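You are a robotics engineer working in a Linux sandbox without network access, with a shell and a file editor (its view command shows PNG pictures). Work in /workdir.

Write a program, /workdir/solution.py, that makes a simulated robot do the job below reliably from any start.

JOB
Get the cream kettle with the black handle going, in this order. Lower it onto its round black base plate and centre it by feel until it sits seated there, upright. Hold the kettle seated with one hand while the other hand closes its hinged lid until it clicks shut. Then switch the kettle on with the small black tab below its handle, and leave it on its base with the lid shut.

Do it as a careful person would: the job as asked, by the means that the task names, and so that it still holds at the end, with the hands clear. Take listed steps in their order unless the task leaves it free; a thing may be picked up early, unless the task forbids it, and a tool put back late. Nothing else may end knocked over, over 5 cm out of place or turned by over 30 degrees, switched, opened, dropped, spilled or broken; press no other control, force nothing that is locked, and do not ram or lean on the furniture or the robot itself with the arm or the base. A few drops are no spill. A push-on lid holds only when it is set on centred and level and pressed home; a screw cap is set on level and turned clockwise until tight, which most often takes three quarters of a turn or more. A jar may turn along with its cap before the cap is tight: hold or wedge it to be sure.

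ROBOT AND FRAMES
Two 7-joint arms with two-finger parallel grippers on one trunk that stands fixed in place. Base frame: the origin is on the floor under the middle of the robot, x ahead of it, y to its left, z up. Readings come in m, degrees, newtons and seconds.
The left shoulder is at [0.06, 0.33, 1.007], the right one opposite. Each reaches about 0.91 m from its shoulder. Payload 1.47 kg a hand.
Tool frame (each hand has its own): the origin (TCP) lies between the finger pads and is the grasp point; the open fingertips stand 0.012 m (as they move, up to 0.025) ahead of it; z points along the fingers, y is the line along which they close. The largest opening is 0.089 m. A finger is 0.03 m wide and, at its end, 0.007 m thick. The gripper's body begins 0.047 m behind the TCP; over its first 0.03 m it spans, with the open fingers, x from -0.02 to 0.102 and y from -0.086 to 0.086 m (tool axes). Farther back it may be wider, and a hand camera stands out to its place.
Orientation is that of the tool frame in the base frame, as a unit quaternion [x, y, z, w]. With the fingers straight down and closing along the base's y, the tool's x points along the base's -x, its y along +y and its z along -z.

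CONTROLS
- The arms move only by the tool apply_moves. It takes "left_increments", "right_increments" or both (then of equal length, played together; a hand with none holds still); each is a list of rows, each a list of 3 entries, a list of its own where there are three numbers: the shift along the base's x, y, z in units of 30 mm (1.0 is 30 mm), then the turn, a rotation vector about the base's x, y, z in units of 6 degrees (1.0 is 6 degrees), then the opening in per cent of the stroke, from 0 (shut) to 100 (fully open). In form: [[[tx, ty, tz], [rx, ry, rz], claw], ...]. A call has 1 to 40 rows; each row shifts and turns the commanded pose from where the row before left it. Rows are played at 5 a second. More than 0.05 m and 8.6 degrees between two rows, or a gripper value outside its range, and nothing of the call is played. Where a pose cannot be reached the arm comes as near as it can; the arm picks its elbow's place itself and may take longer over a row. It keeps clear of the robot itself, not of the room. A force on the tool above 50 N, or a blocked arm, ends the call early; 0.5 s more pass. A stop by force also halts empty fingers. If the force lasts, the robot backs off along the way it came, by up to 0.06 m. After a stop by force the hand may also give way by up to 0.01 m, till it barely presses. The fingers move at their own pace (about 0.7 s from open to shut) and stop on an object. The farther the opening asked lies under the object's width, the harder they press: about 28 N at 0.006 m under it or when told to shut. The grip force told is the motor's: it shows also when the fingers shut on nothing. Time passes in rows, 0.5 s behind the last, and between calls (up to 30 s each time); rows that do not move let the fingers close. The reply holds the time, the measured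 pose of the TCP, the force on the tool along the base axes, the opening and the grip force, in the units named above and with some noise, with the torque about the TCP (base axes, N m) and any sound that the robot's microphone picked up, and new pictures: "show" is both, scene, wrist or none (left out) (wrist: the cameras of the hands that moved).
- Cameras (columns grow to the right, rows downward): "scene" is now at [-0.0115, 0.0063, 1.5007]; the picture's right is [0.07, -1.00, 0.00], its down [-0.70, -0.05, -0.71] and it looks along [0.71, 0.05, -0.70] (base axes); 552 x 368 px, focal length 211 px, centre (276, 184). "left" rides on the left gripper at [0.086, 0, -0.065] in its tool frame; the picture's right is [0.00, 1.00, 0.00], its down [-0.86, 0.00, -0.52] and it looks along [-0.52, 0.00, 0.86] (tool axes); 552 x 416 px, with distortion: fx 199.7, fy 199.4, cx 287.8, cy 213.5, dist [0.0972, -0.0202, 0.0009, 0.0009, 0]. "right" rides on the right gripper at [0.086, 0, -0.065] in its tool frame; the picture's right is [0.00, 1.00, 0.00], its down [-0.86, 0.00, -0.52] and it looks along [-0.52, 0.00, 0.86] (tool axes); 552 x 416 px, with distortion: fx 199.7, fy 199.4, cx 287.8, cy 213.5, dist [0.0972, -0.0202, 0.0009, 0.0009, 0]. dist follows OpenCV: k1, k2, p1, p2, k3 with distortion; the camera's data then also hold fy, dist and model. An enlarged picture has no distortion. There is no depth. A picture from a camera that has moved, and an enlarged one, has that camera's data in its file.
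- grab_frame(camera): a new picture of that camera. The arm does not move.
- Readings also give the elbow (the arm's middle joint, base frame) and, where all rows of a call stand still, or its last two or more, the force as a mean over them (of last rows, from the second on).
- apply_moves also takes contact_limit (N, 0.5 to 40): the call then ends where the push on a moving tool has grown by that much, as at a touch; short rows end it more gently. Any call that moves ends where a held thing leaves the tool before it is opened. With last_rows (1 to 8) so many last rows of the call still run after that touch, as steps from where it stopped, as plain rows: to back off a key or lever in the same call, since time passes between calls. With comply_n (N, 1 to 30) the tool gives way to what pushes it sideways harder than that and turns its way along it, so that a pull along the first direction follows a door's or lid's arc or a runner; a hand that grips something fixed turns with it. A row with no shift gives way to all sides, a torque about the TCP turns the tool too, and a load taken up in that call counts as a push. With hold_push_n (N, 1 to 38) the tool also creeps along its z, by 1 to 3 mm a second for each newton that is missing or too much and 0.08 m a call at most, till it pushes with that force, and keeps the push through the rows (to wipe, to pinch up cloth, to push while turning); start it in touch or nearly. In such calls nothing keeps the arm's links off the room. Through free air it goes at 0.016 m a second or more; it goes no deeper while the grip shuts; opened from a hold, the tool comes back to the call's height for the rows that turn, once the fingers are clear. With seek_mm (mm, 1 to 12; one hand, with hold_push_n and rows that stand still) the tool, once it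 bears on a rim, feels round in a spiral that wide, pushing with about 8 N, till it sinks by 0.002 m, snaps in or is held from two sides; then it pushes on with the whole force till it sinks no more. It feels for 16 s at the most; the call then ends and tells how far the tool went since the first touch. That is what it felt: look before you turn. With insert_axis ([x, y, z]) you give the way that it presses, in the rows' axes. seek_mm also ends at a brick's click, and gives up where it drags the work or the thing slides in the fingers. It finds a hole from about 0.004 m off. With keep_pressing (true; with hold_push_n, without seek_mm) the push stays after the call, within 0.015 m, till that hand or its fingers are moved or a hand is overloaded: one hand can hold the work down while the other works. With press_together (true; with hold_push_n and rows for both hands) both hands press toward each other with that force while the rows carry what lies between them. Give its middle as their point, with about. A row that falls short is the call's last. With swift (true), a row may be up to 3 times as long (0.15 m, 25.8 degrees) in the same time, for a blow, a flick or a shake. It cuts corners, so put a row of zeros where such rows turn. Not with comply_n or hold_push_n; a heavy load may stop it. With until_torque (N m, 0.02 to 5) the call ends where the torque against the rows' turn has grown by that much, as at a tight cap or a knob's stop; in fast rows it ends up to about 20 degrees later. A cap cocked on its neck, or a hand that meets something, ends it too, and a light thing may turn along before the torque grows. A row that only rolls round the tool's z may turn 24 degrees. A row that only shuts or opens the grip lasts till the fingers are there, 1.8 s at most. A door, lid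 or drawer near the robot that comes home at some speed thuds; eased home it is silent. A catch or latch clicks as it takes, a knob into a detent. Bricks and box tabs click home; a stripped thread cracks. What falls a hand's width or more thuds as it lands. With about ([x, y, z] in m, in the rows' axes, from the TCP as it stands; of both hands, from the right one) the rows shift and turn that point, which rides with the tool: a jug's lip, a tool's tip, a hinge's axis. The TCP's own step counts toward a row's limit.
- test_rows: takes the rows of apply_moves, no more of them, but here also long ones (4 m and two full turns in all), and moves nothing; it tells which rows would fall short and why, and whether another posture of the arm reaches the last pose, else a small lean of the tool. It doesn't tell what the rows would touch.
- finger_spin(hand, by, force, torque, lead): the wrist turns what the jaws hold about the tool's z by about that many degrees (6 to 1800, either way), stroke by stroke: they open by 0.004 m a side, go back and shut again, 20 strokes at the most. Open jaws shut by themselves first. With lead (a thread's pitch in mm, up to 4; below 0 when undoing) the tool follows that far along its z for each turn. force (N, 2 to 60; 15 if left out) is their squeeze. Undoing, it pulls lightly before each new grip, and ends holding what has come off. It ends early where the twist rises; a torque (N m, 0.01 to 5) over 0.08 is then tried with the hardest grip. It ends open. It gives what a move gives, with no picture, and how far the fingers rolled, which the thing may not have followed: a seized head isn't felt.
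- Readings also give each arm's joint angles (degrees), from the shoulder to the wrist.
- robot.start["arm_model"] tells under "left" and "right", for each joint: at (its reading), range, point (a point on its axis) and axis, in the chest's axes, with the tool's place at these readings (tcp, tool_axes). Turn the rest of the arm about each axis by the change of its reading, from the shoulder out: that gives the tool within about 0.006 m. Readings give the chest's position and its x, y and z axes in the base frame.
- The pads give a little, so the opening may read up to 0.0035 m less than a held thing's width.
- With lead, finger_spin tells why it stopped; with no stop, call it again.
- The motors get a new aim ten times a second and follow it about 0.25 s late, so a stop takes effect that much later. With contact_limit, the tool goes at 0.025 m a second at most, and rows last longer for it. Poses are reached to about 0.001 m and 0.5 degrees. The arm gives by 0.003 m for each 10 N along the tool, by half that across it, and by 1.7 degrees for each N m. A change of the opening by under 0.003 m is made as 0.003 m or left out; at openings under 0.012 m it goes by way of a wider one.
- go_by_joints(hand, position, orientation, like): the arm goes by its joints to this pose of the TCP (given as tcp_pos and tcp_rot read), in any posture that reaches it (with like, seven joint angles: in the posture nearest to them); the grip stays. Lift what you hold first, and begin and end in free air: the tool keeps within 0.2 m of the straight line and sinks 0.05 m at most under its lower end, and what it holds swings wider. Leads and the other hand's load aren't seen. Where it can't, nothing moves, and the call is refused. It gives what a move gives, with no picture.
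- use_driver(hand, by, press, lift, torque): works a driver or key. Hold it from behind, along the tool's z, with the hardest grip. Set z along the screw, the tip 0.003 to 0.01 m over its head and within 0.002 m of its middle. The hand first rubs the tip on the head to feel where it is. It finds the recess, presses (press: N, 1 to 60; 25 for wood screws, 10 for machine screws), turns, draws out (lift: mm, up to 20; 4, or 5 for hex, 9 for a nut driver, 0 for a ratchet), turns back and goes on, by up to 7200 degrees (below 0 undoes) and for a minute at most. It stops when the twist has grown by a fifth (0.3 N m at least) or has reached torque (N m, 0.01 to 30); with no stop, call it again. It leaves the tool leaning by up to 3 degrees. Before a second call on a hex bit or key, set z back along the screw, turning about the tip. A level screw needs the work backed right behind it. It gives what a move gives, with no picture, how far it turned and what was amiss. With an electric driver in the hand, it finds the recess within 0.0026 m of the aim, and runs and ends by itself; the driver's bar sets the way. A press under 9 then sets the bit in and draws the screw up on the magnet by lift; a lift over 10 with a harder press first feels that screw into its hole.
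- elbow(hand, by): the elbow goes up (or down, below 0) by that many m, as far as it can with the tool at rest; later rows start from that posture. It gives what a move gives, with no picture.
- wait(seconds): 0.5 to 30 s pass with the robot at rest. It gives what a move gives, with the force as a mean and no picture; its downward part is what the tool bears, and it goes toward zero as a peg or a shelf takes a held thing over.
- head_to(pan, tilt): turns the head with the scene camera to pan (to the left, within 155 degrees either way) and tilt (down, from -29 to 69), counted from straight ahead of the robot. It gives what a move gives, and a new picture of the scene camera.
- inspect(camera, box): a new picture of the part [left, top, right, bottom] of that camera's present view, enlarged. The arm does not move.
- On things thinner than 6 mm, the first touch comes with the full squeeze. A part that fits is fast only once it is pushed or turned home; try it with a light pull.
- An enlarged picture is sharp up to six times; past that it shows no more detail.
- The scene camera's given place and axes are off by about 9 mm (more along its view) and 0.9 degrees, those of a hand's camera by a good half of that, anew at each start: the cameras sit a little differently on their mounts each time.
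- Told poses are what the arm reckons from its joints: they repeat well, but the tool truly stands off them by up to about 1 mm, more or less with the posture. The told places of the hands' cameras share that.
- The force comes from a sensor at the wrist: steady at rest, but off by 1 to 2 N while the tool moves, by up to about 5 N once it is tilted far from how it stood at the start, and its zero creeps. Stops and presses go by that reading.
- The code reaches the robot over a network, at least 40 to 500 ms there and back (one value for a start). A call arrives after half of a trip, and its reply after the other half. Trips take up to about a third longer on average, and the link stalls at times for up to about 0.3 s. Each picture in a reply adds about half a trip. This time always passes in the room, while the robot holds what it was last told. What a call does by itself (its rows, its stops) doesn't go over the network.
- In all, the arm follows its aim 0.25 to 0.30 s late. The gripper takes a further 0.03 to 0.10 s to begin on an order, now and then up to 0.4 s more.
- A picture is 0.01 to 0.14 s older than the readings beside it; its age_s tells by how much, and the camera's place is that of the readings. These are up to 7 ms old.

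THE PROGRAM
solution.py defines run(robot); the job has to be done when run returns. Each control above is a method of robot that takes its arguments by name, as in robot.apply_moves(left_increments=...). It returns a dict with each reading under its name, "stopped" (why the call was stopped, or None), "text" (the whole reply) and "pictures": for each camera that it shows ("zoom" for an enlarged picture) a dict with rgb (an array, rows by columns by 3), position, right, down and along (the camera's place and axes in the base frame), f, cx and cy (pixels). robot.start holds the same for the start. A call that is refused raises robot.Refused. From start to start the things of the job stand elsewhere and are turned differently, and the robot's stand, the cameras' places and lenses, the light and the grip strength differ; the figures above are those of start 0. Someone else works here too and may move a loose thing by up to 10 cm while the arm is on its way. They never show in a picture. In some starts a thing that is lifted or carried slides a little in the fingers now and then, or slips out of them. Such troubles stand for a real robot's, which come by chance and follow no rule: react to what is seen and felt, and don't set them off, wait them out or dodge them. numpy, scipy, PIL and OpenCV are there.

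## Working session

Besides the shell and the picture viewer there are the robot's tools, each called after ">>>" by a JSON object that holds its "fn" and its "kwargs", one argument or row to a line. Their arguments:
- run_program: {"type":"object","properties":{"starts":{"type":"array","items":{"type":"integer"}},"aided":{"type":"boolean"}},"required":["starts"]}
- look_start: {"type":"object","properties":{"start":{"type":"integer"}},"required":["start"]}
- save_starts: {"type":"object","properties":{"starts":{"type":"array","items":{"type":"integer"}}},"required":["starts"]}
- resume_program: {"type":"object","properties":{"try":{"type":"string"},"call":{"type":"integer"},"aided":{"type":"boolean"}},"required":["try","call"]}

Start 0 reads:
t: 0.0
left_tcp_pos: [0.2564, 0.1928, 1.3025]
left_tcp_rot: [0.0, 1.0, 0.0, 0.0]
left_ft_force: [0.0, 0.0, 0.0]
left_wrist_torque: [0.0, 0.0, 0.0]
left_opening: 0.0888
left_finger_force: 0.0
left_joint angles: [55.5, -26.2, -10.3, 81.5, -5.4, 124.2, -136.8]
left_elbow: [0.0209, 0.4041, 1.293]
right_tcp_pos: [0.3149, -0.0557, 1.247]
right_tcp_rot: [0.0, 1.0, 0.0, 0.0]
right_ft_force: [0.0, 0.0, 0.0]
right_wrist_torque: [0.0, 0.0, 0.0]
right_opening: 0.0888
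right_finger_force: 0.0
right_joint angles: [41.6, -9.7, 4.5, 79.8, 0.8, 109.8, -133.7]
right_elbow: [0.0591, -0.3251, 1.305]
chest position: [0.0, 0.0003, 1.0069]
chest axes: [[1.0, -0.0002, 0.0], [0.0002, 1.0, 0.0], [0.0, 0.0, 1.0]]
head pan, tilt: [4.0, 44.6]
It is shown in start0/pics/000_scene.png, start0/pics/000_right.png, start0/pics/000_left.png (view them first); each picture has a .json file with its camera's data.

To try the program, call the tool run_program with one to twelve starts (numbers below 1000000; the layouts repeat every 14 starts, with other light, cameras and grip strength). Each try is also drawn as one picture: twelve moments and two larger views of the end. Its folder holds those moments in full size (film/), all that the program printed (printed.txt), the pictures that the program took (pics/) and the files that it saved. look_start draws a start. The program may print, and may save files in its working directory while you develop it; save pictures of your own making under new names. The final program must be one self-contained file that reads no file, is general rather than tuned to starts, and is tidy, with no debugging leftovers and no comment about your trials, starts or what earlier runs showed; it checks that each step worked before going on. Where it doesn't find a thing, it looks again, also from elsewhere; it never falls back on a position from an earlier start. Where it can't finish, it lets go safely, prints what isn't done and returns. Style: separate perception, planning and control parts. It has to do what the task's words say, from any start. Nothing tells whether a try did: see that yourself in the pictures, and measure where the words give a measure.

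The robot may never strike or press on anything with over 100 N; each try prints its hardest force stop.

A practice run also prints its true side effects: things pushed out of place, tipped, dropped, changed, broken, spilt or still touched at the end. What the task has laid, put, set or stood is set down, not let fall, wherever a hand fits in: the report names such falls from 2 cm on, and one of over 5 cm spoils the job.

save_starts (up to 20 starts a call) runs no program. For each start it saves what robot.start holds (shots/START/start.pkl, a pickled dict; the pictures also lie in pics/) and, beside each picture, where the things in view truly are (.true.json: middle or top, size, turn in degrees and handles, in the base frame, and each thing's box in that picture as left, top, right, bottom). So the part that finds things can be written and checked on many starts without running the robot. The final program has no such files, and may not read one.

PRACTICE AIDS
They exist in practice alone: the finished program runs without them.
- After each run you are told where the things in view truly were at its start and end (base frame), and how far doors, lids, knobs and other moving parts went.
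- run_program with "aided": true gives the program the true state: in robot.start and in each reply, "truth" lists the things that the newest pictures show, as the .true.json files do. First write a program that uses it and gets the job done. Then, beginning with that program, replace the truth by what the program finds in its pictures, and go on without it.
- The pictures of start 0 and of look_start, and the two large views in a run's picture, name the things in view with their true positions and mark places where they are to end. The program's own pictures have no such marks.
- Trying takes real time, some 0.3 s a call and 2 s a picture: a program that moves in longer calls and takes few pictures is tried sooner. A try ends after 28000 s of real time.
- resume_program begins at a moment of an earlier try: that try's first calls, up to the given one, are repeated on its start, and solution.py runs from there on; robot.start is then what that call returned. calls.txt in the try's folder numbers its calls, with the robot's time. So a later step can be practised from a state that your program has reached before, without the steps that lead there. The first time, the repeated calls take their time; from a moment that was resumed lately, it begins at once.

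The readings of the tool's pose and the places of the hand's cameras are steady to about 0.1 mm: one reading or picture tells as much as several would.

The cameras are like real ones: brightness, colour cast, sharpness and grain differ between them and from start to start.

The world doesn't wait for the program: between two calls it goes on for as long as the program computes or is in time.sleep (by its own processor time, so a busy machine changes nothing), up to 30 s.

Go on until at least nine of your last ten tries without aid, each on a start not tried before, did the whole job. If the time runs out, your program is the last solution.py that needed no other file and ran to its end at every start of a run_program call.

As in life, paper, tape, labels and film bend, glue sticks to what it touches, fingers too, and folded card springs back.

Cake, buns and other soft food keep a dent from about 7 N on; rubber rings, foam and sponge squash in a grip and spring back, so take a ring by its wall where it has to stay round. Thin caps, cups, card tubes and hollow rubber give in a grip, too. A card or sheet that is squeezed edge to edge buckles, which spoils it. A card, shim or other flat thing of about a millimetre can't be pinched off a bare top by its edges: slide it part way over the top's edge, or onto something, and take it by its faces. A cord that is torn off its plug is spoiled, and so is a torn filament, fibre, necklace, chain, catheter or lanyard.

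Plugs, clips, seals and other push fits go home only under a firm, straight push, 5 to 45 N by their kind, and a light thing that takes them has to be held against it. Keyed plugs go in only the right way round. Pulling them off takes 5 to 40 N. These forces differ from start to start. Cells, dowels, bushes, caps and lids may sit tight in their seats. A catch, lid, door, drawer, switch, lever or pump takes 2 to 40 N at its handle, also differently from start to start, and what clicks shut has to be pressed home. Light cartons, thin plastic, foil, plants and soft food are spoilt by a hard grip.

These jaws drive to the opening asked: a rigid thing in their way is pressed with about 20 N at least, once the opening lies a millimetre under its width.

```bash
cd /workdir; ls -laR . | head -50; cat start0/pics/*.json; nproc; python3 -c "import sys, numpy, scipy, cv2; print(sys.version, numpy.__version__, scipy.__version__, cv2.__version__)"
```

```text
.:
total 16
drwxr-xr-x  4 agent agent 4096 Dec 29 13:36 .
drwxr-xr-x 22 root  root  4096 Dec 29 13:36 ..
drwxr-xr-x  2 agent agent 4096 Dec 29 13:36 pics
drwxr-xr-x  3 agent agent 4096 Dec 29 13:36 start0

./pics:
total 8
drwxr-xr-x 2 agent agent 4096 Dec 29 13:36 .
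drwxr-xr-x 4 agent agent 4096 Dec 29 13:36 ..

./start0:
total 12
drwxr-xr-x 3 agent agent 4096 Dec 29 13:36 .
drwxr-xr-x 4 agent agent 4096 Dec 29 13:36 ..
drwxr-xr-x 2 agent agent 4096 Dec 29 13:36 pics

./start0/pics:
total 884
drwxr-xr-x 2 agent agent   4096 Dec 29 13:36 .
drwxr-xr-x 3 agent agent   4096 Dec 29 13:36 ..
-rw-r--r-- 1 agent agent    275 Jan  1  1970 000_left.json
-rw-r--r-- 1 agent agent 304456 Jan  1  1970 000_left.png
-rw-r--r-- 1 agent agent    274 Jan  1  1970 000_right.json
-rw-r--r-- 1 agent agent 285956 Jan  1  1970 000_right.png
-rw-r--r-- 1 agent agent    199 Jan  1  1970 000_scene.json
-rw-r--r-- 1 agent agent 290440 Jan  1  1970 000_scene.png
{"position": [0.1696, 0.1933, 1.3666], "right": [-0.0006, 1.0, -0.0007], "down": [0.8564, 0.0008, 0.5163], "along": [0.5163, -0.0003, -0.8564], "f": 199.7, "cx": 287.8, "cy": 213.5, "fy": 199.4, "dist": [0.0972, -0.0202, 0.0009, 0.0009, 0], "model": "radial", "age_s": 0.038}{"position": [0.2276, -0.0559, 1.3116], "right": [-0.0003, 1.0, 0.0002], "down": [0.8566, 0.0001, 0.5161], "along": [0.5161, 0.0003, -0.8566], "f": 199.7, "cx": 287.8, "cy": 213.5, "fy": 199.4, "dist": [0.0972, -0.0202, 0.0009, 0.0009, 0], "model": "radial", "age_s": 0.044}{"position": [-0.0115, 0.0063, 1.5007], "right": [0.0694, -0.9976, 0.0], "down": [-0.6999, -0.0487, -0.7125], "along": [0.7108, 0.0495, -0.7016], "f": 211.4, "cx": 276.0, "cy": 184.0, "age_s": 0.043}2
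3.13.15 (main, Aug  5 2026, 12:25:43) [GCC 15.3.0] 2.3.5 1.16.1 4.12.0
```

View /workdir/start0/pics/000_scene.png

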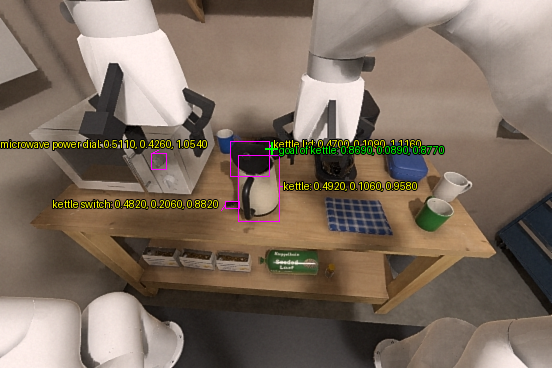

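View /workdir/start0/pics/000_right.png

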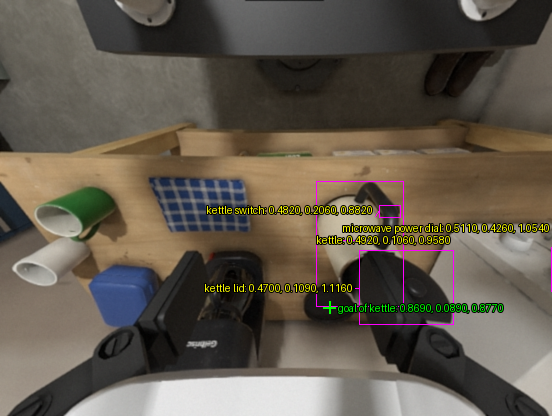

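View /workdir/start0/pics/000_left.png

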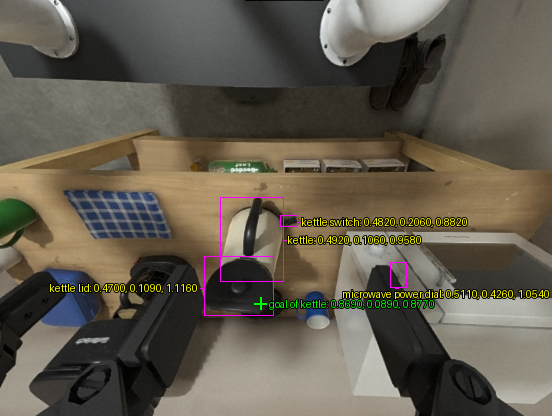

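>>> {"fn": "save_starts", "kwargs": {
  "starts": [0,1,2,3,4,5,6,7,8,9,10,11,12,13]
}}

```text
shots/0: start.pkl, pics/000_scene.true.json, pics/000_right.true.json, pics/000_left.true.json
shots/1: start.pkl, pics/000_scene.true.json, pics/000_right.true.json, pics/000_left.true.json
shots/2: start.pkl, pics/000_scene.true.json, pics/000_right.true.json, pics/000_left.true.json
shots/3: start.pkl, pics/000_scene.true.json, pics/000_right.true.json, pics/000_left.true.json
shots/4: start.pkl, pics/000_scene.true.json, pics/000_right.true.json, pics/000_left.true.json
shots/5: start.pkl, pics/000_scene.true.json, pics/000_right.true.json, pics/000_left.true.json
shots/6: start.pkl, pics/000_scene.true.json, pics/000_right.true.json, pics/000_left.true.json
shots/7: start.pkl, pics/000_scene.true.json, pics/000_right.true.json, pics/000_left.true.json
shots/8: start.pkl, pics/000_scene.true.json, pics/000_right.true.json, pics/000_left.true.json
shots/9: start.pkl, pics/000_scene.true.json, pics/000_right.true.json, pics/000_left.true.json
shots/10: start.pkl, pics/000_scene.true.json, pics/000_right.true.json, pics/000_left.true.json
shots/11: start.pkl, pics/000_scene.true.json, pics/000_right.true.json, pics/000_left.true.json
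shots/12: start.pkl, pics/000_scene.true.json, pics/000_right.true.json, pics/000_left.true.json
shots/13: start.pkl, pics/000_scene.true.json, pics/000_right.true.json, pics/000_left.true.json
```

```bash
cd /workdir; ls shots/0 shots/0/pics; cat shots/0/pics/*.true.json; python3 -c "
import pickle,pprint
s=pickle.load(open('shots/0/start.pkl','rb'))
for k,v in s.items():
    if k=='pictures':
        for c,p in v.items():
            print(c,{a:(b if a!='rgb' else b.shape) for a,b in p.items()})
    else: print(k,':',v)
"
```

```text
shots/0:
pics
start.pkl

shots/0/pics:
000_left.json
000_left.png
000_left.true.json
000_right.json
000_right.png
000_right.true.json
000_scene.json
000_scene.png
000_scene.true.json
{"time_s": 0.0, "things": [{"name": "kettle", "centre": [0.492, 0.106, 0.958], "size": [0.219, 0.156, 0.196], "yaw": 172.0, "tilt": 0, "foot_top_z": [0.86, 1.056], "handles": [[0.399, 0.12, 0.973]], "box": [220, 197, 283, 281]}, {"name": "kettle base", "top": [0.869, 0.089, 0.877], "size": [0.02, 0.02], "yaw": -95.0}, {"name": "kettle lid", "centre": [0.47, 0.109, 1.116], "handles": [[0.449, 0.113, 1.136]], "moves": "turns", "axis": [-0.15, -0.99, 0.0], "pivot": [0.462, 0.111, 1.059], "now": 82.0, "shut_open": [0.0, 82.0], "box": [204, 256, 273, 315]}, {"name": "kettle switch", "centre": [0.482, 0.206, 0.882], "handles": [[0.48, 0.21, 0.886]], "moves": "turns", "axis": [-0.93, -0.37, 0.0], "pivot": [0.497, 0.169, 0.882], "now": 0.0, "shut_open": [0.0, 14.0], "box": [280, 215, 297, 226]}, {"name": "microwave power dial", "centre": [0.511, 0.426, 1.054], "handles": [[0.51, 0.426, 1.054]], "moves": "turns", "axis": [1.0, 0.0, 0.0], "pivot": [0.524, 0.426, 1.054], "now": 180.0, "shut_open": [0.0, 180.0], "box": [390, 262, 406, 287]}]}{"time_s": 0.0, "things": [{"name":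 "kettle", "centre": [0.492, 0.106, 0.958], "size": [0.219, 0.156, 0.196], "yaw": 172.0, "tilt": 0, "foot_top_z": [0.86, 1.056], "handles": [[0.399, 0.12, 0.973]], "box": [316, 181, 403, 306]}, {"name": "kettle base", "top": [0.869, 0.089, 0.877], "size": [0.02, 0.02], "yaw": -95.0}, {"name": "kettle lid", "centre": [0.47, 0.109, 1.116], "handles": [[0.449, 0.113, 1.136]], "moves": "turns", "axis": [-0.15, -0.99, 0.0], "pivot": [0.462, 0.111, 1.059], "now": 82.0, "shut_open": [0.0, 82.0], "box": [359, 250, 453, 324]}, {"name": "kettle switch", "centre": [0.482, 0.206, 0.882], "handles": [[0.48, 0.21, 0.886]], "moves": "turns", "axis": [-0.93, -0.37, 0.0], "pivot": [0.497, 0.169, 0.882], "now": 0.0, "shut_open": [0.0, 14.0], "box": [379, 205, 400, 217]}, {"name": "microwave power dial", "centre": [0.511, 0.426, 1.054], "handles": [[0.51, 0.426, 1.054]], "moves": "turns", "axis": [1.0, 0.0, 0.0], "pivot": [0.524, 0.426, 1.054], "now": 180.0, "shut_open": [0.0, 180.0], "box": [551, 259, 581, 291]}]}{"time_s": 0.0, "things": [{"name": "kettle", "centre": [0.492, 0.106, 0.958], "size": [0.219, 0.156, 0.196], "yaw": 172.0, "tilt": 0, "foot_top_z": [0.86, 1.056], "handles": [[0.399, 0.12, 0.973]], "box": [238, 155, 279, 221]}, {"name": "kettle base", "top": [0.869, 0.089, 0.877], "size": [0.02, 0.02], "yaw": -95.0}, {"name": "kettle lid", "centre": [0.47, 0.109, 1.116], "handles": [[0.449, 0.113, 1.136]], "moves": "turns", "axis": [-0.15, -0.99, 0.0], "pivot": [0.462, 0.111, 1.059], "now": 82.0, "shut_open": [0.0, 82.0], "box": [230, 141, 269, 176]}, {"name": "kettle switch", "centre": [0.482, 0.206, 0.882], "handles": [[0.48, 0.21, 0.886]], "moves": "turns", "axis": [-0.93, -0.37, 0.0], "pivot": [0.497, 0.169, 0.882], "now": 0.0, "shut_open": [0.0, 14.0], "box": [225, 201, 239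, 208]}, {"name": "microwave power dial", "centre": [0.511, 0.426, 1.054], "handles": [[0.51, 0.426, 1.054]], "moves": "turns", "axis": [1.0, 0.0, 0.0], "pivot": [0.524, 0.426, 1.054], "now": 180.0, "shut_open": [0.0, 180.0], "box": [151, 153, 166, 169]}]}stopped : None
text : t: 0.0
left_tcp_pos: [0.2564, 0.1928, 1.3025]
left_tcp_rot: [0.0, 1.0, 0.0, 0.0]
left_ft_force: [0.0, 0.0, 0.0]
left_wrist_torque: [0.0, 0.0, 0.0]
left_opening: 0.0888
left_finger_force: 0.0
left_joint angles: [55.5, -26.2, -10.3, 81.5, -5.4, 124.2, -136.8]
left_elbow: [0.0209, 0.4041, 1.293]
right_tcp_pos: [0.3149, -0.0557, 1.247]
right_tcp_rot: [0.0, 1.0, 0.0, 0.0]
right_ft_force: [0.0, 0.0, 0.0]
right_wrist_torque: [0.0, 0.0, 0.0]
right_opening: 0.0888
right_finger_force: 0.0
right_joint angles: [41.6, -9.7, 4.5, 79.8, 0.8, 109.8, -133.7]
right_elbow: [0.0591, -0.3251, 1.305]
chest position: [0.0, 0.0003, 1.0069]
chest axes: [[1.0, -0.0002, 0.0], [0.0002, 1.0, 0.0], [0.0, 0.0, 1.0]]
head pan, tilt: [4.0, 44.6]
t : 0.0
left_tcp_pos : [0.2564, 0.1928, 1.3025]
left_tcp_rot : [0.0, 1.0, 0.0, 0.0]
left_ft_force : [0.0, 0.0, 0.0]
left_wrist_torque : [0.0, 0.0, 0.0]
left_opening : 0.0888
left_finger_force : 0.0
left_joint angles : [55.5, -26.2, -10.3, 81.5, -5.4, 124.2, -136.8]
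left_elbow : [0.0209, 0.4041, 1.293]
right_tcp_pos : [0.3149, -0.0557, 1.247]
right_tcp_rot : [0.0, 1.0, 0.0, 0.0]
right_ft_force : [0.0, 0.0, 0.0]
right_wrist_torque : [0.0, 0.0, 0.0]
right_opening : 0.0888
right_finger_force : 0.0
right_joint angles : [41.6, -9.7, 4.5, 79.8, 0.8, 109.8, -133.7]
right_elbow : [0.0591, -0.3251, 1.305]
chest position : [0.0, 0.0003, 1.0069]
chest axes : [[1.0, -0.0002, 0.0], [0.0002, 1.0, 0.0], [0.0, 0.0, 1.0]]
head pan, tilt : [4.0, 44.6]
scene {'position': array([-0.0115,  0.0063,  1.5007]), 'right': array([ 0.0694, -0.9976,  0.    ]), 'down': array([-0.6999, -0.0487, -0.7125]), 'along': array([ 0.7108,  0.0495, -0.7016]), 'f': 211.4, 'cx': 276.0, 'cy': 184.0, 'age_s': 0.043, 'rgb': (368, 552, 3)}
right {'position': array([ 0.2276, -0.0559,  1.3116]), 'right': array([-3.e-04,  1.e+00,  2.e-04]), 'down': array([8.566e-01, 1.000e-04, 5.161e-01]), 'along': array([ 5.161e-01,  3.000e-04, -8.566e-01]), 'f': 199.7, 'cx': 287.8, 'cy': 213.5, 'fy': 199.4, 'dist': array([ 0.0972, -0.0202,  0.0009,  0.0009,  0.    ]), 'model': 'radial', 'age_s': 0.044, 'rgb': (416, 552, 3)}
left {'position': array([0.1696, 0.1933, 1.3666]), 'right': array([-6.e-04,  1.e+00, -7.e-04]), 'down': array([8.564e-01, 8.000e-04, 5.163e-01]), 'along': array([ 5.163e-01, -3.000e-04, -8.564e-01]), 'f': 199.7, 'cx': 287.8, 'cy': 213.5, 'fy': 199.4, 'dist': array([ 0.0972, -0.0202,  0.0009,  0.0009,  0.    ]), 'model': 'radial', 'age_s': 0.038, 'rgb': (416, 552, 3)}
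arm_model : {'left': {'at': [55.51, -26.2, -10.3, 81.51, -5.45, 124.16, -136.8], 'range': [[-175.0, 175.0], [-116.0, 118.0], [-175.0, 175.0], [-3.0, 181.0], [-175.0, 175.0], [-95.0, 178.0], [-175.0, 175.0]], 'point': [[0.06, 0.33, 0.0], [0.06, 0.33, 0.0], [-0.0133, 0.4366, 0.2629], [0.0207, 0.4037, 0.2857], [0.2008, 0.245, 0.542], [0.2008, 0.245, 0.542], [0.2563, 0.193, 0.4451]], 'axis': [[0.0, 0.0, -1.0], [0.8242, 0.5663, 0.0], [0.25, -0.3639, -0.8973], [0.72, 0.6895, -0.079], [-0.6033, 0.5657, -0.5621], [0.6842, 0.7293, -0.0004], [-0.0002, 0.0008, 1.0]], 'slides': [False, False, False, False, False, False, False], 'tcp': [0.2563, 0.1929, 0.2953], 'tool_axes': [[-1.0, -0.0005, -0.0002], [-0.0005, 1.0, -0.0008], [0.0002, -0.0008, -1.0]]}, 'right': {'at': [41.56, -9.68, 4.53, 79.8, 0.83, 109.83, -133.7], 'range': [[-175.0, 175.0], [-116.0, 118.0], [-175.0, 175.0], [-3.0, 181.0], [-175.0, 175.0], [-95.0, 178.0], [-175.0, 175.0]], 'point': [[0.06, -0.33, 0.0], [0.06, -0.33, 0.0], [0.0231, -0.3627, 0.2888], [0.059, -0.3254, 0.2976], [0.2626, -0.1107, 0.4868], [0.2626, -0.1107, 0.4868], [0.3151, -0.0557, 0.3898]], 'axis': [[0.0, 0.0, 1.0], [-0.6634, 0.7483, 0.0], [-0.1258, -0.1116, 0.9858], [-0.7196, 0.6943, -0.0133], [0.6498, 0.68, 0.3395], [-0.7231, 0.6908, 0.0003], [0.0001, 0.0005, -1.0]], 'slides': [False, False, False, False, False, False, False], 'tcp': [0.3151, -0.0556, 0.24], 'tool_axes': [[-1.0, -0.0002, -0.0001], [-0.0002, 1.0, 0.0005], [0.0001, 0.0005, -1.0]]}}
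```

```bash
cd /workdir; python3 -c "
import pickle,json,numpy as np,cv2
for i in range(14):
    s=pickle.load(open(f'shots/{i}/start.pkl','rb'))
    print('---',i,s['left_tcp_pos'],s['right_tcp_pos'],s['head pan, tilt'],s['chest position'], s['left_tcp_rot'], s['right_tcp_rot'])
    seen={}
    for c in ['scene','left','right']:
        for t in json.load(open(f'shots/{i}/pics/000_{c}.true.json'))['things']:
            seen[t['name']]=t
    for n,t in seen.items():
        t.pop('box',None); t.pop('name'); t.pop('moves',None)
        print('  ',n,t)
ims=[pickle.load(open(f'shots/{i}/start.pkl','rb'))['pictures']['scene']['rgb'] for i in range(14)]
ims+= [np.zeros_like(ims[0])]
for k in range(0,14,6):
    sub=(ims[k:k+6]+[np.zeros_like(ims[0])]*6)[:6]
    m=np.vstack([np.hstack(sub[:3]),np.hstack(sub[3:])])
    cv2.imwrite(f'pics/m{k}.png',m[:,:,::-1])
"
```

```text
--- 0 [0.2564, 0.1928, 1.3025] [0.3149, -0.0557, 1.247] [4.0, 44.6] [0.0, 0.0003, 1.0069] [0.0, 1.0, 0.0, 0.0] [0.0, 1.0, 0.0, 0.0]
   kettle {'centre': [0.492, 0.106, 0.958], 'size': [0.219, 0.156, 0.196], 'yaw': 172.0, 'tilt': 0, 'foot_top_z': [0.86, 1.056], 'handles': [[0.399, 0.12, 0.973]]}
   kettle base {'top': [0.869, 0.089, 0.877], 'size': [0.02, 0.02], 'yaw': -95.0}
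   kettle lid {'centre': [0.47, 0.109, 1.116], 'handles': [[0.449, 0.113, 1.136]], 'axis': [-0.15, -0.99, 0.0], 'pivot': [0.462, 0.111, 1.059], 'now': 82.0, 'shut_open': [0.0, 82.0]}
   kettle switch {'centre': [0.482, 0.206, 0.882], 'handles': [[0.48, 0.21, 0.886]], 'axis': [-0.93, -0.37, 0.0], 'pivot': [0.497, 0.169, 0.882], 'now': 0.0, 'shut_open': [0.0, 14.0]}
   microwave power dial {'centre': [0.511, 0.426, 1.054], 'handles': [[0.51, 0.426, 1.054]], 'axis': [1.0, 0.0, 0.0], 'pivot': [0.524, 0.426, 1.054], 'now': 180.0, 'shut_open': [0.0, 180.0]}
--- 1 [0.3191, -0.0307, 1.2474] [0.2032, -0.2482, 1.3197] [-28.1, 48.5] [-0.0, 0.0001, 1.0071] [0.0, 1.0, 0.0, 0.0] [0.0, 1.0, -0.002, -0.002]
   kettle {'centre': [0.56, -0.17, 0.958], 'size': [0.219, 0.156, 0.196], 'yaw': -43.0, 'tilt': 0, 'foot_top_z': [0.86, 1.056], 'handles': [[0.628, -0.234, 0.973]]}
   kettle base {'top': [0.622, -0.511, 0.877], 'size': [0.02, 0.02], 'yaw': 54.0}
   kettle lid {'centre': [0.577, -0.185, 1.116], 'handles': [[0.592, -0.2, 1.136]], 'axis': [0.69, 0.73, 0.0], 'pivot': [0.582, -0.191, 1.059], 'now': 82.0, 'shut_open': [0.0, 82.0]}
   kettle switch {'centre': [0.512, -0.257, 0.882], 'handles': [[0.51, -0.262, 0.886]], 'axis': [0.97, -0.23, 0.0], 'pivot': [0.521, -0.219, 0.882], 'now': 0.0, 'shut_open': [0.0, 14.0]}
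--- 2 [0.297, 0.1196, 1.2881] [0.3044, -0.0994, 1.2818] [14.3, 47.7] [0.0, -0.0, 1.0071] [0.0, 1.0, 0.0, 0.001] [0.001, 1.0, 0.0, 0.0]
   kettle {'centre': [0.508, -0.02, 0.958], 'size': [0.219, 0.156, 0.196], 'yaw': -86.0, 'tilt': 0, 'foot_top_z': [0.86, 1.056], 'handles': [[0.515, -0.114, 0.973]]}
   kettle base {'top': [0.677, 0.271, 0.877], 'size': [0.02, 0.02], 'yaw': 177.0}
   kettle lid {'centre': [0.51, -0.042, 1.116], 'handles': [[0.511, -0.063, 1.136]], 'axis': [1.0, 0.07, 0.0], 'pivot': [0.51, -0.05, 1.059], 'now': 82.0, 'shut_open': [0.0, 82.0]}
   kettle switch {'centre': [0.414, -0.051, 0.882], 'handles': [[0.409, -0.054, 0.886]], 'axis': [0.56, -0.83, 0.0], 'pivot': [0.446, -0.029, 0.882], 'now': 0.0, 'shut_open': [0.0, 14.0]}
   microwave power dial {'centre': [0.511, 0.426, 1.054], 'handles': [[0.51, 0.426, 1.054]], 'axis': [1.0, 0.0, 0.0], 'pivot': [0.524, 0.426, 1.054], 'now': 180.0, 'shut_open': [0.0, 180.0]}
--- 3 [0.3035, 0.1034, 1.2848] [0.2772, -0.1591, 1.2819] [-7.4, 43.4] [-0.0001, 0.0001, 1.007] [0.0, 1.0, 0.0, 0.0] [-0.001, 1.0, 0.0, -0.001]
   kettle {'centre': [0.484, -0.044, 0.958], 'size': [0.219, 0.156, 0.196], 'yaw': 6.0, 'tilt': 0, 'foot_top_z': [0.86, 1.056], 'handles': [[0.577, -0.033, 0.973]]}
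   kettle base {'top': [0.666, 0.26, 0.877], 'size': [0.02, 0.02], 'yaw': 102.0}
   kettle lid {'centre': [0.506, -0.041, 1.116], 'handles': [[0.527, -0.039, 1.136]], 'axis': [-0.11, 0.99, 0.0], 'pivot': [0.514, -0.04, 1.059], 'now': 82.0, 'shut_open': [0.0, 82.0]}
   kettle switch {'centre': [0.519, -0.137, 0.882], 'handles': [[0.522, -0.141, 0.886]], 'axis': [0.81, 0.59, 0.0], 'pivot': [0.496, -0.105, 0.882], 'now': 0.0, 'shut_open': [0.0, 14.0]}
   microwave power dial {'centre': [0.511, 0.426, 1.054], 'handles': [[0.51, 0.426, 1.054]], 'axis': [1.0, 0.0, 0.0], 'pivot': [0.524, 0.426, 1.054], 'now': 180.0, 'shut_open': [0.0, 180.0]}
--- 4 [0.3612, 0.1511, 1.2467] [0.3111, -0.0762, 1.2467] [12.1, 41.5] [-0.0001, 0.0, 1.0069] [0.0, 1.0, 0.0, 0.0] [0.0, 1.0, -0.001, -0.001]
   kettle {'centre': [0.492, 0.017, 0.958], 'size': [0.219, 0.156, 0.196], 'yaw': -84.0, 'tilt': 0, 'foot_top_z': [0.86, 1.056], 'handles': [[0.502, -0.076, 0.973]]}
   kettle base {'top': [0.586, 0.257, 0.877], 'size': [0.02, 0.02], 'yaw': 96.0}
   kettle lid {'centre': [0.494, -0.005, 1.116], 'handles': [[0.496, -0.026, 1.136]], 'axis': [0.99, 0.11, 0.0], 'pivot': [0.495, -0.013, 1.059], 'now': 82.0, 'shut_open': [0.0, 82.0]}
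   kettle switch {'centre': [0.398, -0.018, 0.882], 'handles': [[0.394, -0.021, 0.886]], 'axis': [0.59, -0.81, 0.0], 'pivot': [0.43, 0.005, 0.882], 'now': 0.0, 'shut_open': [0.0, 14.0]}
   microwave power dial {'centre': [0.51, 0.427, 1.054], 'handles': [[0.51, 0.427, 1.054]], 'axis': [1.0, 0.0, 0.0], 'pivot': [0.524, 0.427, 1.054], 'now': 180.0, 'shut_open': [0.0, 180.0]}
   microwave timer dial {'centre': [0.51, 0.427, 0.957], 'handles': [[0.51, 0.427, 0.957]], 'axis': [1.0, 0.0, 0.0], 'pivot': [0.524, 0.427, 0.957], 'now': 0.0, 'shut_open': [0.0, 300.0]}
--- 5 [0.3032, 0.1042, 1.273] [0.3216, -0.2237, 1.2926] [0.0, 48.7] [0.0001, -0.0002, 1.0069] [0.0, 1.0, 0.0, 0.0] [0.0, 1.0, 0.0, 0.0]
   kettle {'centre': [0.461, -0.041, 0.958], 'size': [0.219, 0.156, 0.196], 'yaw': -29.0, 'tilt': 0, 'foot_top_z': [0.86, 1.056], 'handles': [[0.543, -0.086, 0.973]]}
   kettle base {'top': [0.785, 0.045, 0.877], 'size': [0.02, 0.02], 'yaw': -74.0}
   kettle lid {'centre': [0.48, -0.051, 1.116], 'handles': [[0.498, -0.062, 1.136]], 'axis': [0.48, 0.88, 0.0], 'pivot': [0.487, -0.056, 1.059], 'now': 82.0, 'shut_open': [0.0, 82.0]}
   kettle switch {'centre': [0.435, -0.137, 0.882], 'handles': [[0.436, -0.142, 0.886]], 'axis': [1.0, 0.02, 0.0], 'pivot': [0.435, -0.098, 0.882], 'now': 0.0, 'shut_open': [0.0, 14.0]}
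   microwave power dial {'centre': [0.511, 0.376, 1.054], 'handles': [[0.51, 0.376, 1.054]], 'axis': [1.0, 0.0, 0.0], 'pivot': [0.524, 0.376, 1.054], 'now': 180.0, 'shut_open': [0.0, 180.0]}
--- 6 [0.3024, 0.2496, 1.288] [0.3109, -0.0758, 1.2469] [-6.5, 47.9] [-0.0001, -0.0001, 1.0072] [-0.003, 1.0, 0.001, -0.001] [0.0, 1.0, 0.0, -0.001]
   kettle {'centre': [0.518, 0.121, 0.958], 'size': [0.219, 0.156, 0.196], 'yaw': 95.0, 'tilt': 0, 'foot_top_z': [0.86, 1.056], 'handles': [[0.509, 0.214, 0.973]]}
   kettle lid {'centre': [0.515, 0.143, 1.116], 'handles': [[0.514, 0.164, 1.136]], 'axis': [-1.0, -0.09, 0.0], 'pivot': [0.515, 0.151, 1.059], 'now': 82.0, 'shut_open': [0.0, 82.0]}
   kettle switch {'centre': [0.612, 0.154, 0.882], 'handles': [[0.616, 0.157, 0.886]], 'axis': [-0.58, 0.82, 0.0], 'pivot': [0.58, 0.132, 0.882], 'now': 0.0, 'shut_open': [0.0, 14.0]}
   microwave power dial {'centre': [0.511, 0.426, 1.054], 'handles': [[0.51, 0.426, 1.054]], 'axis': [1.0, 0.0, 0.0], 'pivot': [0.524, 0.426, 1.054], 'now': 180.0, 'shut_open': [0.0, 180.0]}
   microwave timer dial {'centre': [0.511, 0.426, 0.957], 'handles': [[0.51, 0.426, 0.957]], 'axis': [1.0, 0.0, 0.0], 'pivot': [0.524, 0.426, 0.957], 'now': 0.0, 'shut_open': [0.0, 300.0]}
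--- 7 [0.2857, 0.3638, 1.2998] [0.3198, -0.0034, 1.2763] [15.0, 38.3] [-0.0001, -0.0002, 1.0068] [0.001, 1.0, 0.0, 0.0] [0.001, 1.0, -0.001, 0.001]
   kettle {'centre': [0.455, 0.215, 0.958], 'size': [0.219, 0.156, 0.196], 'yaw': 176.0, 'tilt': 0, 'foot_top_z': [0.86, 1.056], 'handles': [[0.361, 0.221, 0.973]]}
   kettle base {'top': [0.689, 0.194, 0.877], 'size': [0.02, 0.02], 'yaw': -167.0}
   kettle lid {'centre': [0.433, 0.216, 1.116], 'handles': [[0.412, 0.218, 1.136]], 'axis': [-0.07, -1.0, 0.0], 'pivot': [0.425, 0.217, 1.059], 'now': 82.0, 'shut_open': [0.0, 82.0]}
   kettle switch {'centre': [0.437, 0.313, 0.882], 'handles': [[0.435, 0.317, 0.886]], 'axis': [-0.9, -0.44, 0.0], 'pivot': [0.454, 0.278, 0.882], 'now': 0.0, 'shut_open': [0.0, 14.0]}
   microwave power dial {'centre': [0.511, 0.476, 1.054], 'handles': [[0.51, 0.476, 1.054]], 'axis': [1.0, 0.0, 0.0], 'pivot': [0.524, 0.476, 1.054], 'now': 180.0, 'shut_open': [0.0, 180.0]}
   microwave timer dial {'centre': [0.511, 0.476, 0.957], 'handles': [[0.51, 0.476, 0.957]], 'axis': [1.0, 0.0, 0.0], 'pivot': [0.524, 0.476, 0.957], 'now': 0.0, 'shut_open': [0.0, 300.0]}
--- 8 [0.2612, 0.1855, 1.3291] [0.4589, -0.0599, 1.247] [29.5, 44.3] [0.0, -0.0001, 1.0069] [0.0, 1.0, 0.0, 0.0] [0.0, 1.0, 0.0, 0.0]
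   kettle {'centre': [0.464, 0.151, 0.958], 'size': [0.219, 0.156, 0.196], 'yaw': 108.0, 'tilt': 0, 'foot_top_z': [0.86, 1.056], 'handles': [[0.436, 0.24, 0.973]]}
   kettle base {'centre': [0.691, -0.001, 0.871], 'size': [0.179, 0.179, 0.023], 'yaw': -99.0, 'tilt': 0, 'foot_top_z': [0.86, 0.883]}
   kettle lid {'centre': [0.457, 0.171, 1.116], 'handles': [[0.451, 0.192, 1.136]], 'axis': [-0.95, -0.31, 0.0], 'pivot': [0.455, 0.179, 1.059], 'now': 82.0, 'shut_open': [0.0, 82.0]}
   kettle switch {'centre': [0.549, 0.203, 0.882], 'handles': [[0.552, 0.207, 0.886]], 'axis': [-0.74, 0.67, 0.0], 'pivot': [0.523, 0.174, 0.882], 'now': 0.0, 'shut_open': [0.0, 14.0]}
   coffee machine lid {'centre': [0.758, -0.27, 1.166], 'handles': [[0.625, -0.27, 1.165]], 'axis': [0.0, 1.0, 0.0], 'pivot': [0.872, -0.27, 1.158], 'now': -0.0, 'shut_open': [0.0, 100.0]}
   microwave power dial {'centre': [0.511, 0.376, 1.054], 'handles': [[0.51, 0.376, 1.054]], 'axis': [1.0, 0.0, 0.0], 'pivot': [0.524, 0.376, 1.054], 'now': 180.0, 'shut_open': [0.0, 180.0]}
   coffee jug {'centre': [0.691, -0.27, 0.966], 'size': [0.173, 0.128, 0.132], 'yaw': 180.0, 'tilt': 0, 'foot_top_z': [0.899, 1.032], 'handles': [[0.615, -0.27, 0.977]]}
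   coffee machine {'centre': [0.752, -0.27, 1.007], 'size': [0.18, 0.251, 0.294], 'yaw': -90.0, 'tilt': 0, 'foot_top_z': [0.86, 1.154]}
--- 9 [0.2789, 0.1581, 1.2921] [0.3715, -0.1243, 1.2472] [1.2, 39.6] [-0.0001, -0.0001, 1.007] [0.0, 1.0, 0.0, 0.001] [0.001, 1.0, 0.0, 0.0]
   kettle {'centre': [0.437, 0.028, 0.958], 'size': [0.219, 0.156, 0.196], 'yaw': -59.0, 'tilt': 0, 'foot_top_z': [0.86, 1.056], 'handles': [[0.486, -0.052, 0.973]]}
   kettle base {'top': [0.753, 0.074, 0.877], 'size': [0.02, 0.02], 'yaw': -37.0}
   kettle lid {'centre': [0.449, 0.01, 1.116], 'handles': [[0.46, -0.009, 1.136]], 'axis': [0.85, 0.52, 0.0], 'pivot': [0.453, 0.002, 1.059], 'now': 82.0, 'shut_open': [0.0, 82.0]}
   kettle switch {'centre': [0.367, -0.043, 0.882], 'handles': [[0.365, -0.047, 0.886]], 'axis': [0.88, -0.48, 0.0], 'pivot': [0.386, -0.008, 0.882], 'now': 0.0, 'shut_open': [0.0, 14.0]}
   coffee machine lid {'centre': [0.658, -0.22, 1.166], 'handles': [[0.525, -0.22, 1.165]], 'axis': [0.0, 1.0, 0.0], 'pivot': [0.772, -0.22, 1.158], 'now': -0.0, 'shut_open': [0.0, 100.0]}
   coffee jug {'centre': [0.591, -0.22, 0.966], 'size': [0.173, 0.128, 0.132], 'yaw': 180.0, 'tilt': 0, 'foot_top_z': [0.899, 1.032], 'handles': [[0.515, -0.22, 0.977]]}
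   microwave power dial {'centre': [0.411, 0.426, 1.054], 'handles': [[0.41, 0.426, 1.054]], 'axis': [1.0, 0.0, 0.0], 'pivot': [0.424, 0.426, 1.054], 'now': 180.0, 'shut_open': [0.0, 180.0]}
   coffee machine {'centre': [0.652, -0.22, 1.007], 'size': [0.18, 0.251, 0.294], 'yaw': -90.0, 'tilt': 0, 'foot_top_z': [0.86, 1.154]}
   tea towel {'centre': [0.378, -0.271, 0.863], 'corners': [[0.458, -0.374, 0.864], [0.457, -0.16, 0.861], [0.306, -0.161, 0.861], [0.302, -0.381, 0.861]], 'top_z': 0.875, 'own_corners': [[0.302, -0.381, 0.861], [0.309, -0.382, 0.863], [0.308, -0.374, 0.864], [0.305, -0.372, 0.866]], 'lies_open': 0.27}
   coffee machine switch {'centre': [0.535, -0.278, 0.878], 'handles': [[0.533, -0.279, 0.87]], 'axis': [0.55, -0.83, 0.0], 'pivot': [0.536, -0.277, 0.878], 'now': -7.0, 'shut_open': [-7.0, 7.0]}
   microwave timer dial {'centre': [0.411, 0.426, 0.957], 'handles': [[0.41, 0.426, 0.957]], 'axis': [1.0, 0.0, 0.0], 'pivot': [0.424, 0.426, 0.957], 'now': 0.0, 'shut_open': [0.0, 300.0]}
--- 10 [0.2846, 0.1468, 1.2828] [0.3086, -0.0853, 1.2472] [-3.8, 44.7] [0.0001, 0.0001, 1.007] [0.0, 1.0, -0.001, 0.0] [0.0, 1.0, 0.0, 0.0]
   kettle {'centre': [0.397, 0.073, 0.958], 'size': [0.219, 0.156, 0.196], 'yaw': -59.0, 'tilt': 0, 'foot_top_z': [0.86, 1.056], 'handles': [[0.445, -0.007, 0.973]]}
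   kettle base {'top': [0.648, 0.144, 0.877], 'size': [0.02, 0.02], 'yaw': -14.0}
   kettle lid {'centre': [0.409, 0.054, 1.116], 'handles': [[0.419, 0.036, 1.136]], 'axis': [0.86, 0.51, 0.0], 'pivot': [0.413, 0.047, 1.059], 'now': 82.0, 'shut_open': [0.0, 82.0]}
   kettle switch {'centre': [0.326, 0.003, 0.882], 'handles': [[0.324, -0.002, 0.886]], 'axis': [0.87, -0.49, 0.0], 'pivot': [0.346, 0.037, 0.882], 'now': 0.0, 'shut_open': [0.0, 14.0]}
   coffee machine lid {'centre': [0.708, -0.17, 1.166], 'handles': [[0.575, -0.17, 1.165]], 'axis': [0.0, 1.0, 0.0], 'pivot': [0.822, -0.17, 1.158], 'now': -0.0, 'shut_open': [0.0, 100.0]}
   tea towel {'centre': [0.428, -0.221, 0.863], 'corners': [[0.508, -0.324, 0.864], [0.507, -0.11, 0.861], [0.356, -0.111, 0.861], [0.352, -0.331, 0.861]], 'top_z': 0.875, 'own_corners': [[0.352, -0.331, 0.861], [0.359, -0.332, 0.863], [0.358, -0.324, 0.864], [0.355, -0.322, 0.866]], 'lies_open': 0.27}
   microwave power dial {'centre': [0.461, 0.476, 1.054], 'handles': [[0.46, 0.476, 1.054]], 'axis': [1.0, 0.0, 0.0], 'pivot': [0.474, 0.476, 1.054], 'now': 180.0, 'shut_open': [0.0, 180.0]}
--- 11 [0.3138, 0.234, 1.2918] [0.3199, -0.0174, 1.2468] [27.8, 45.2] [-0.0002, 0.0001, 1.0071] [0.0, 1.0, 0.0, 0.0] [0.0, 1.0, 0.0, 0.0]
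   kettle {'centre': [0.496, 0.174, 0.958], 'size': [0.219, 0.156, 0.196], 'yaw': 81.0, 'tilt': 0, 'foot_top_z': [0.86, 1.056], 'handles': [[0.51, 0.266, 0.973]]}
   kettle base {'top': [0.799, 0.039, 0.877], 'size': [0.02, 0.02], 'yaw': -177.0}
   kettle lid {'centre': [0.499, 0.196, 1.116], 'handles': [[0.503, 0.216, 1.136]], 'axis': [-0.99, 0.15, 0.0], 'pivot': [0.501, 0.204, 1.059], 'now': 82.0, 'shut_open': [0.0, 82.0]}
   microwave power dial {'centre': [0.511, 0.376, 1.054], 'handles': [[0.51, 0.376, 1.054]], 'axis': [1.0, 0.0, 0.0], 'pivot': [0.524, 0.376, 1.054], 'now': 180.0, 'shut_open': [0.0, 180.0]}
   microwave timer dial {'centre': [0.511, 0.376, 0.957], 'handles': [[0.51, 0.376, 0.957]], 'axis': [1.0, 0.0, 0.0], 'pivot': [0.524, 0.376, 0.957], 'now': 0.0, 'shut_open': [0.0, 300.0]}
--- 12 [0.2425, 0.2093, 1.3201] [0.3271, -0.3303, 1.2293] [12.9, 47.5] [-0.0001, 0.0001, 1.0072] [0.0, 1.0, 0.0, 0.0] [0.001, 1.0, 0.0, 0.0]
   kettle {'centre': [0.437, 0.159, 0.958], 'size': [0.219, 0.156, 0.196], 'yaw': -79.0, 'tilt': 0, 'foot_top_z': [0.86, 1.056], 'handles': [[0.454, 0.067, 0.973]]}
   kettle base {'top': [0.748, 0.076, 0.877], 'size': [0.02, 0.02], 'yaw': 156.0}
   kettle lid {'centre': [0.441, 0.138, 1.116], 'handles': [[0.445, 0.117, 1.136]], 'axis': [0.98, 0.18, 0.0], 'pivot': [0.442, 0.13, 1.059], 'now': 82.0, 'shut_open': [0.0, 82.0]}
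   kettle switch {'centre': [0.346, 0.118, 0.882], 'handles': [[0.342, 0.114, 0.886]], 'axis': [0.65, -0.76, 0.0], 'pivot': [0.376, 0.143, 0.882], 'now': 0.0, 'shut_open': [0.0, 14.0]}
   tea towel {'centre': [0.428, -0.271, 0.863], 'corners': [[0.509, -0.374, 0.864], [0.507, -0.16, 0.861], [0.356, -0.161, 0.861], [0.352, -0.381, 0.861]], 'top_z': 0.875, 'own_corners': [[0.352, -0.381, 0.861], [0.359, -0.382, 0.863], [0.358, -0.374, 0.864], [0.355, -0.372, 0.866]], 'lies_open': 0.27}
   mug {'centre': [0.43, -0.52, 0.907], 'size': [0.116, 0.078, 0.095], 'yaw': -10.0, 'tilt': 0, 'foot_top_z': [0.86, 0.955], 'handles': [[0.483, -0.529, 0.915]]}
   coffee machine lid {'centre': [0.708, -0.219, 1.166], 'handles': [[0.575, -0.22, 1.165]], 'axis': [0.0, 1.0, 0.0], 'pivot': [0.822, -0.22, 1.158], 'now': -0.0, 'shut_open': [0.0, 100.0]}
   microwave power dial {'centre': [0.46, 0.427, 1.054], 'handles': [[0.46, 0.427, 1.054]], 'axis': [1.0, 0.0, 0.0], 'pivot': [0.474, 0.427, 1.054], 'now': 180.0, 'shut_open': [0.0, 180.0]}
   coffee jug {'centre': [0.641, -0.22, 0.966], 'size': [0.173, 0.128, 0.132], 'yaw': 180.0, 'tilt': 0, 'foot_top_z': [0.899, 1.032], 'handles': [[0.565, -0.22, 0.977]]}
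   coffee machine switch {'centre': [0.585, -0.278, 0.878], 'handles': [[0.583, -0.279, 0.87]], 'axis': [0.55, -0.83, 0.0], 'pivot': [0.586, -0.277, 0.878], 'now': -7.0, 'shut_open': [-7.0, 7.0]}
--- 13 [0.2887, 0.1386, 1.2921] [0.2969, -0.1203, 1.2961] [-7.1, 51.4] [-0.0002, -0.0, 1.0069] [0.001, 1.0, 0.0, 0.0] [0.001, 1.0, 0.0, 0.001]
   kettle {'centre': [0.442, 0.014, 0.958], 'size': [0.219, 0.156, 0.196], 'yaw': -65.0, 'tilt': 0, 'foot_top_z': [0.86, 1.056], 'handles': [[0.482, -0.07, 0.973]]}
   kettle base {'top': [0.743, 0.02, 0.877], 'size': [0.02, 0.02], 'yaw': 60.0}
   kettle lid {'centre': [0.452, -0.005, 1.116], 'handles': [[0.46, -0.025, 1.136]], 'axis': [0.91, 0.42, 0.0], 'pivot': [0.455, -0.013, 1.059], 'now': 82.0, 'shut_open': [0.0, 82.0]}
   kettle switch {'centre': [0.365, -0.048, 0.882], 'handles': [[0.362, -0.052, 0.886]], 'axis': [0.82, -0.58, 0.0], 'pivot': [0.387, -0.016, 0.882], 'now': 0.0, 'shut_open': [0.0, 14.0]}
   microwave power dial {'centre': [0.511, 0.426, 1.054], 'handles': [[0.51, 0.426, 1.054]], 'axis': [1.0, 0.0, 0.0], 'pivot': [0.524, 0.426, 1.054], 'now': 180.0, 'shut_open': [0.0, 180.0]}
```

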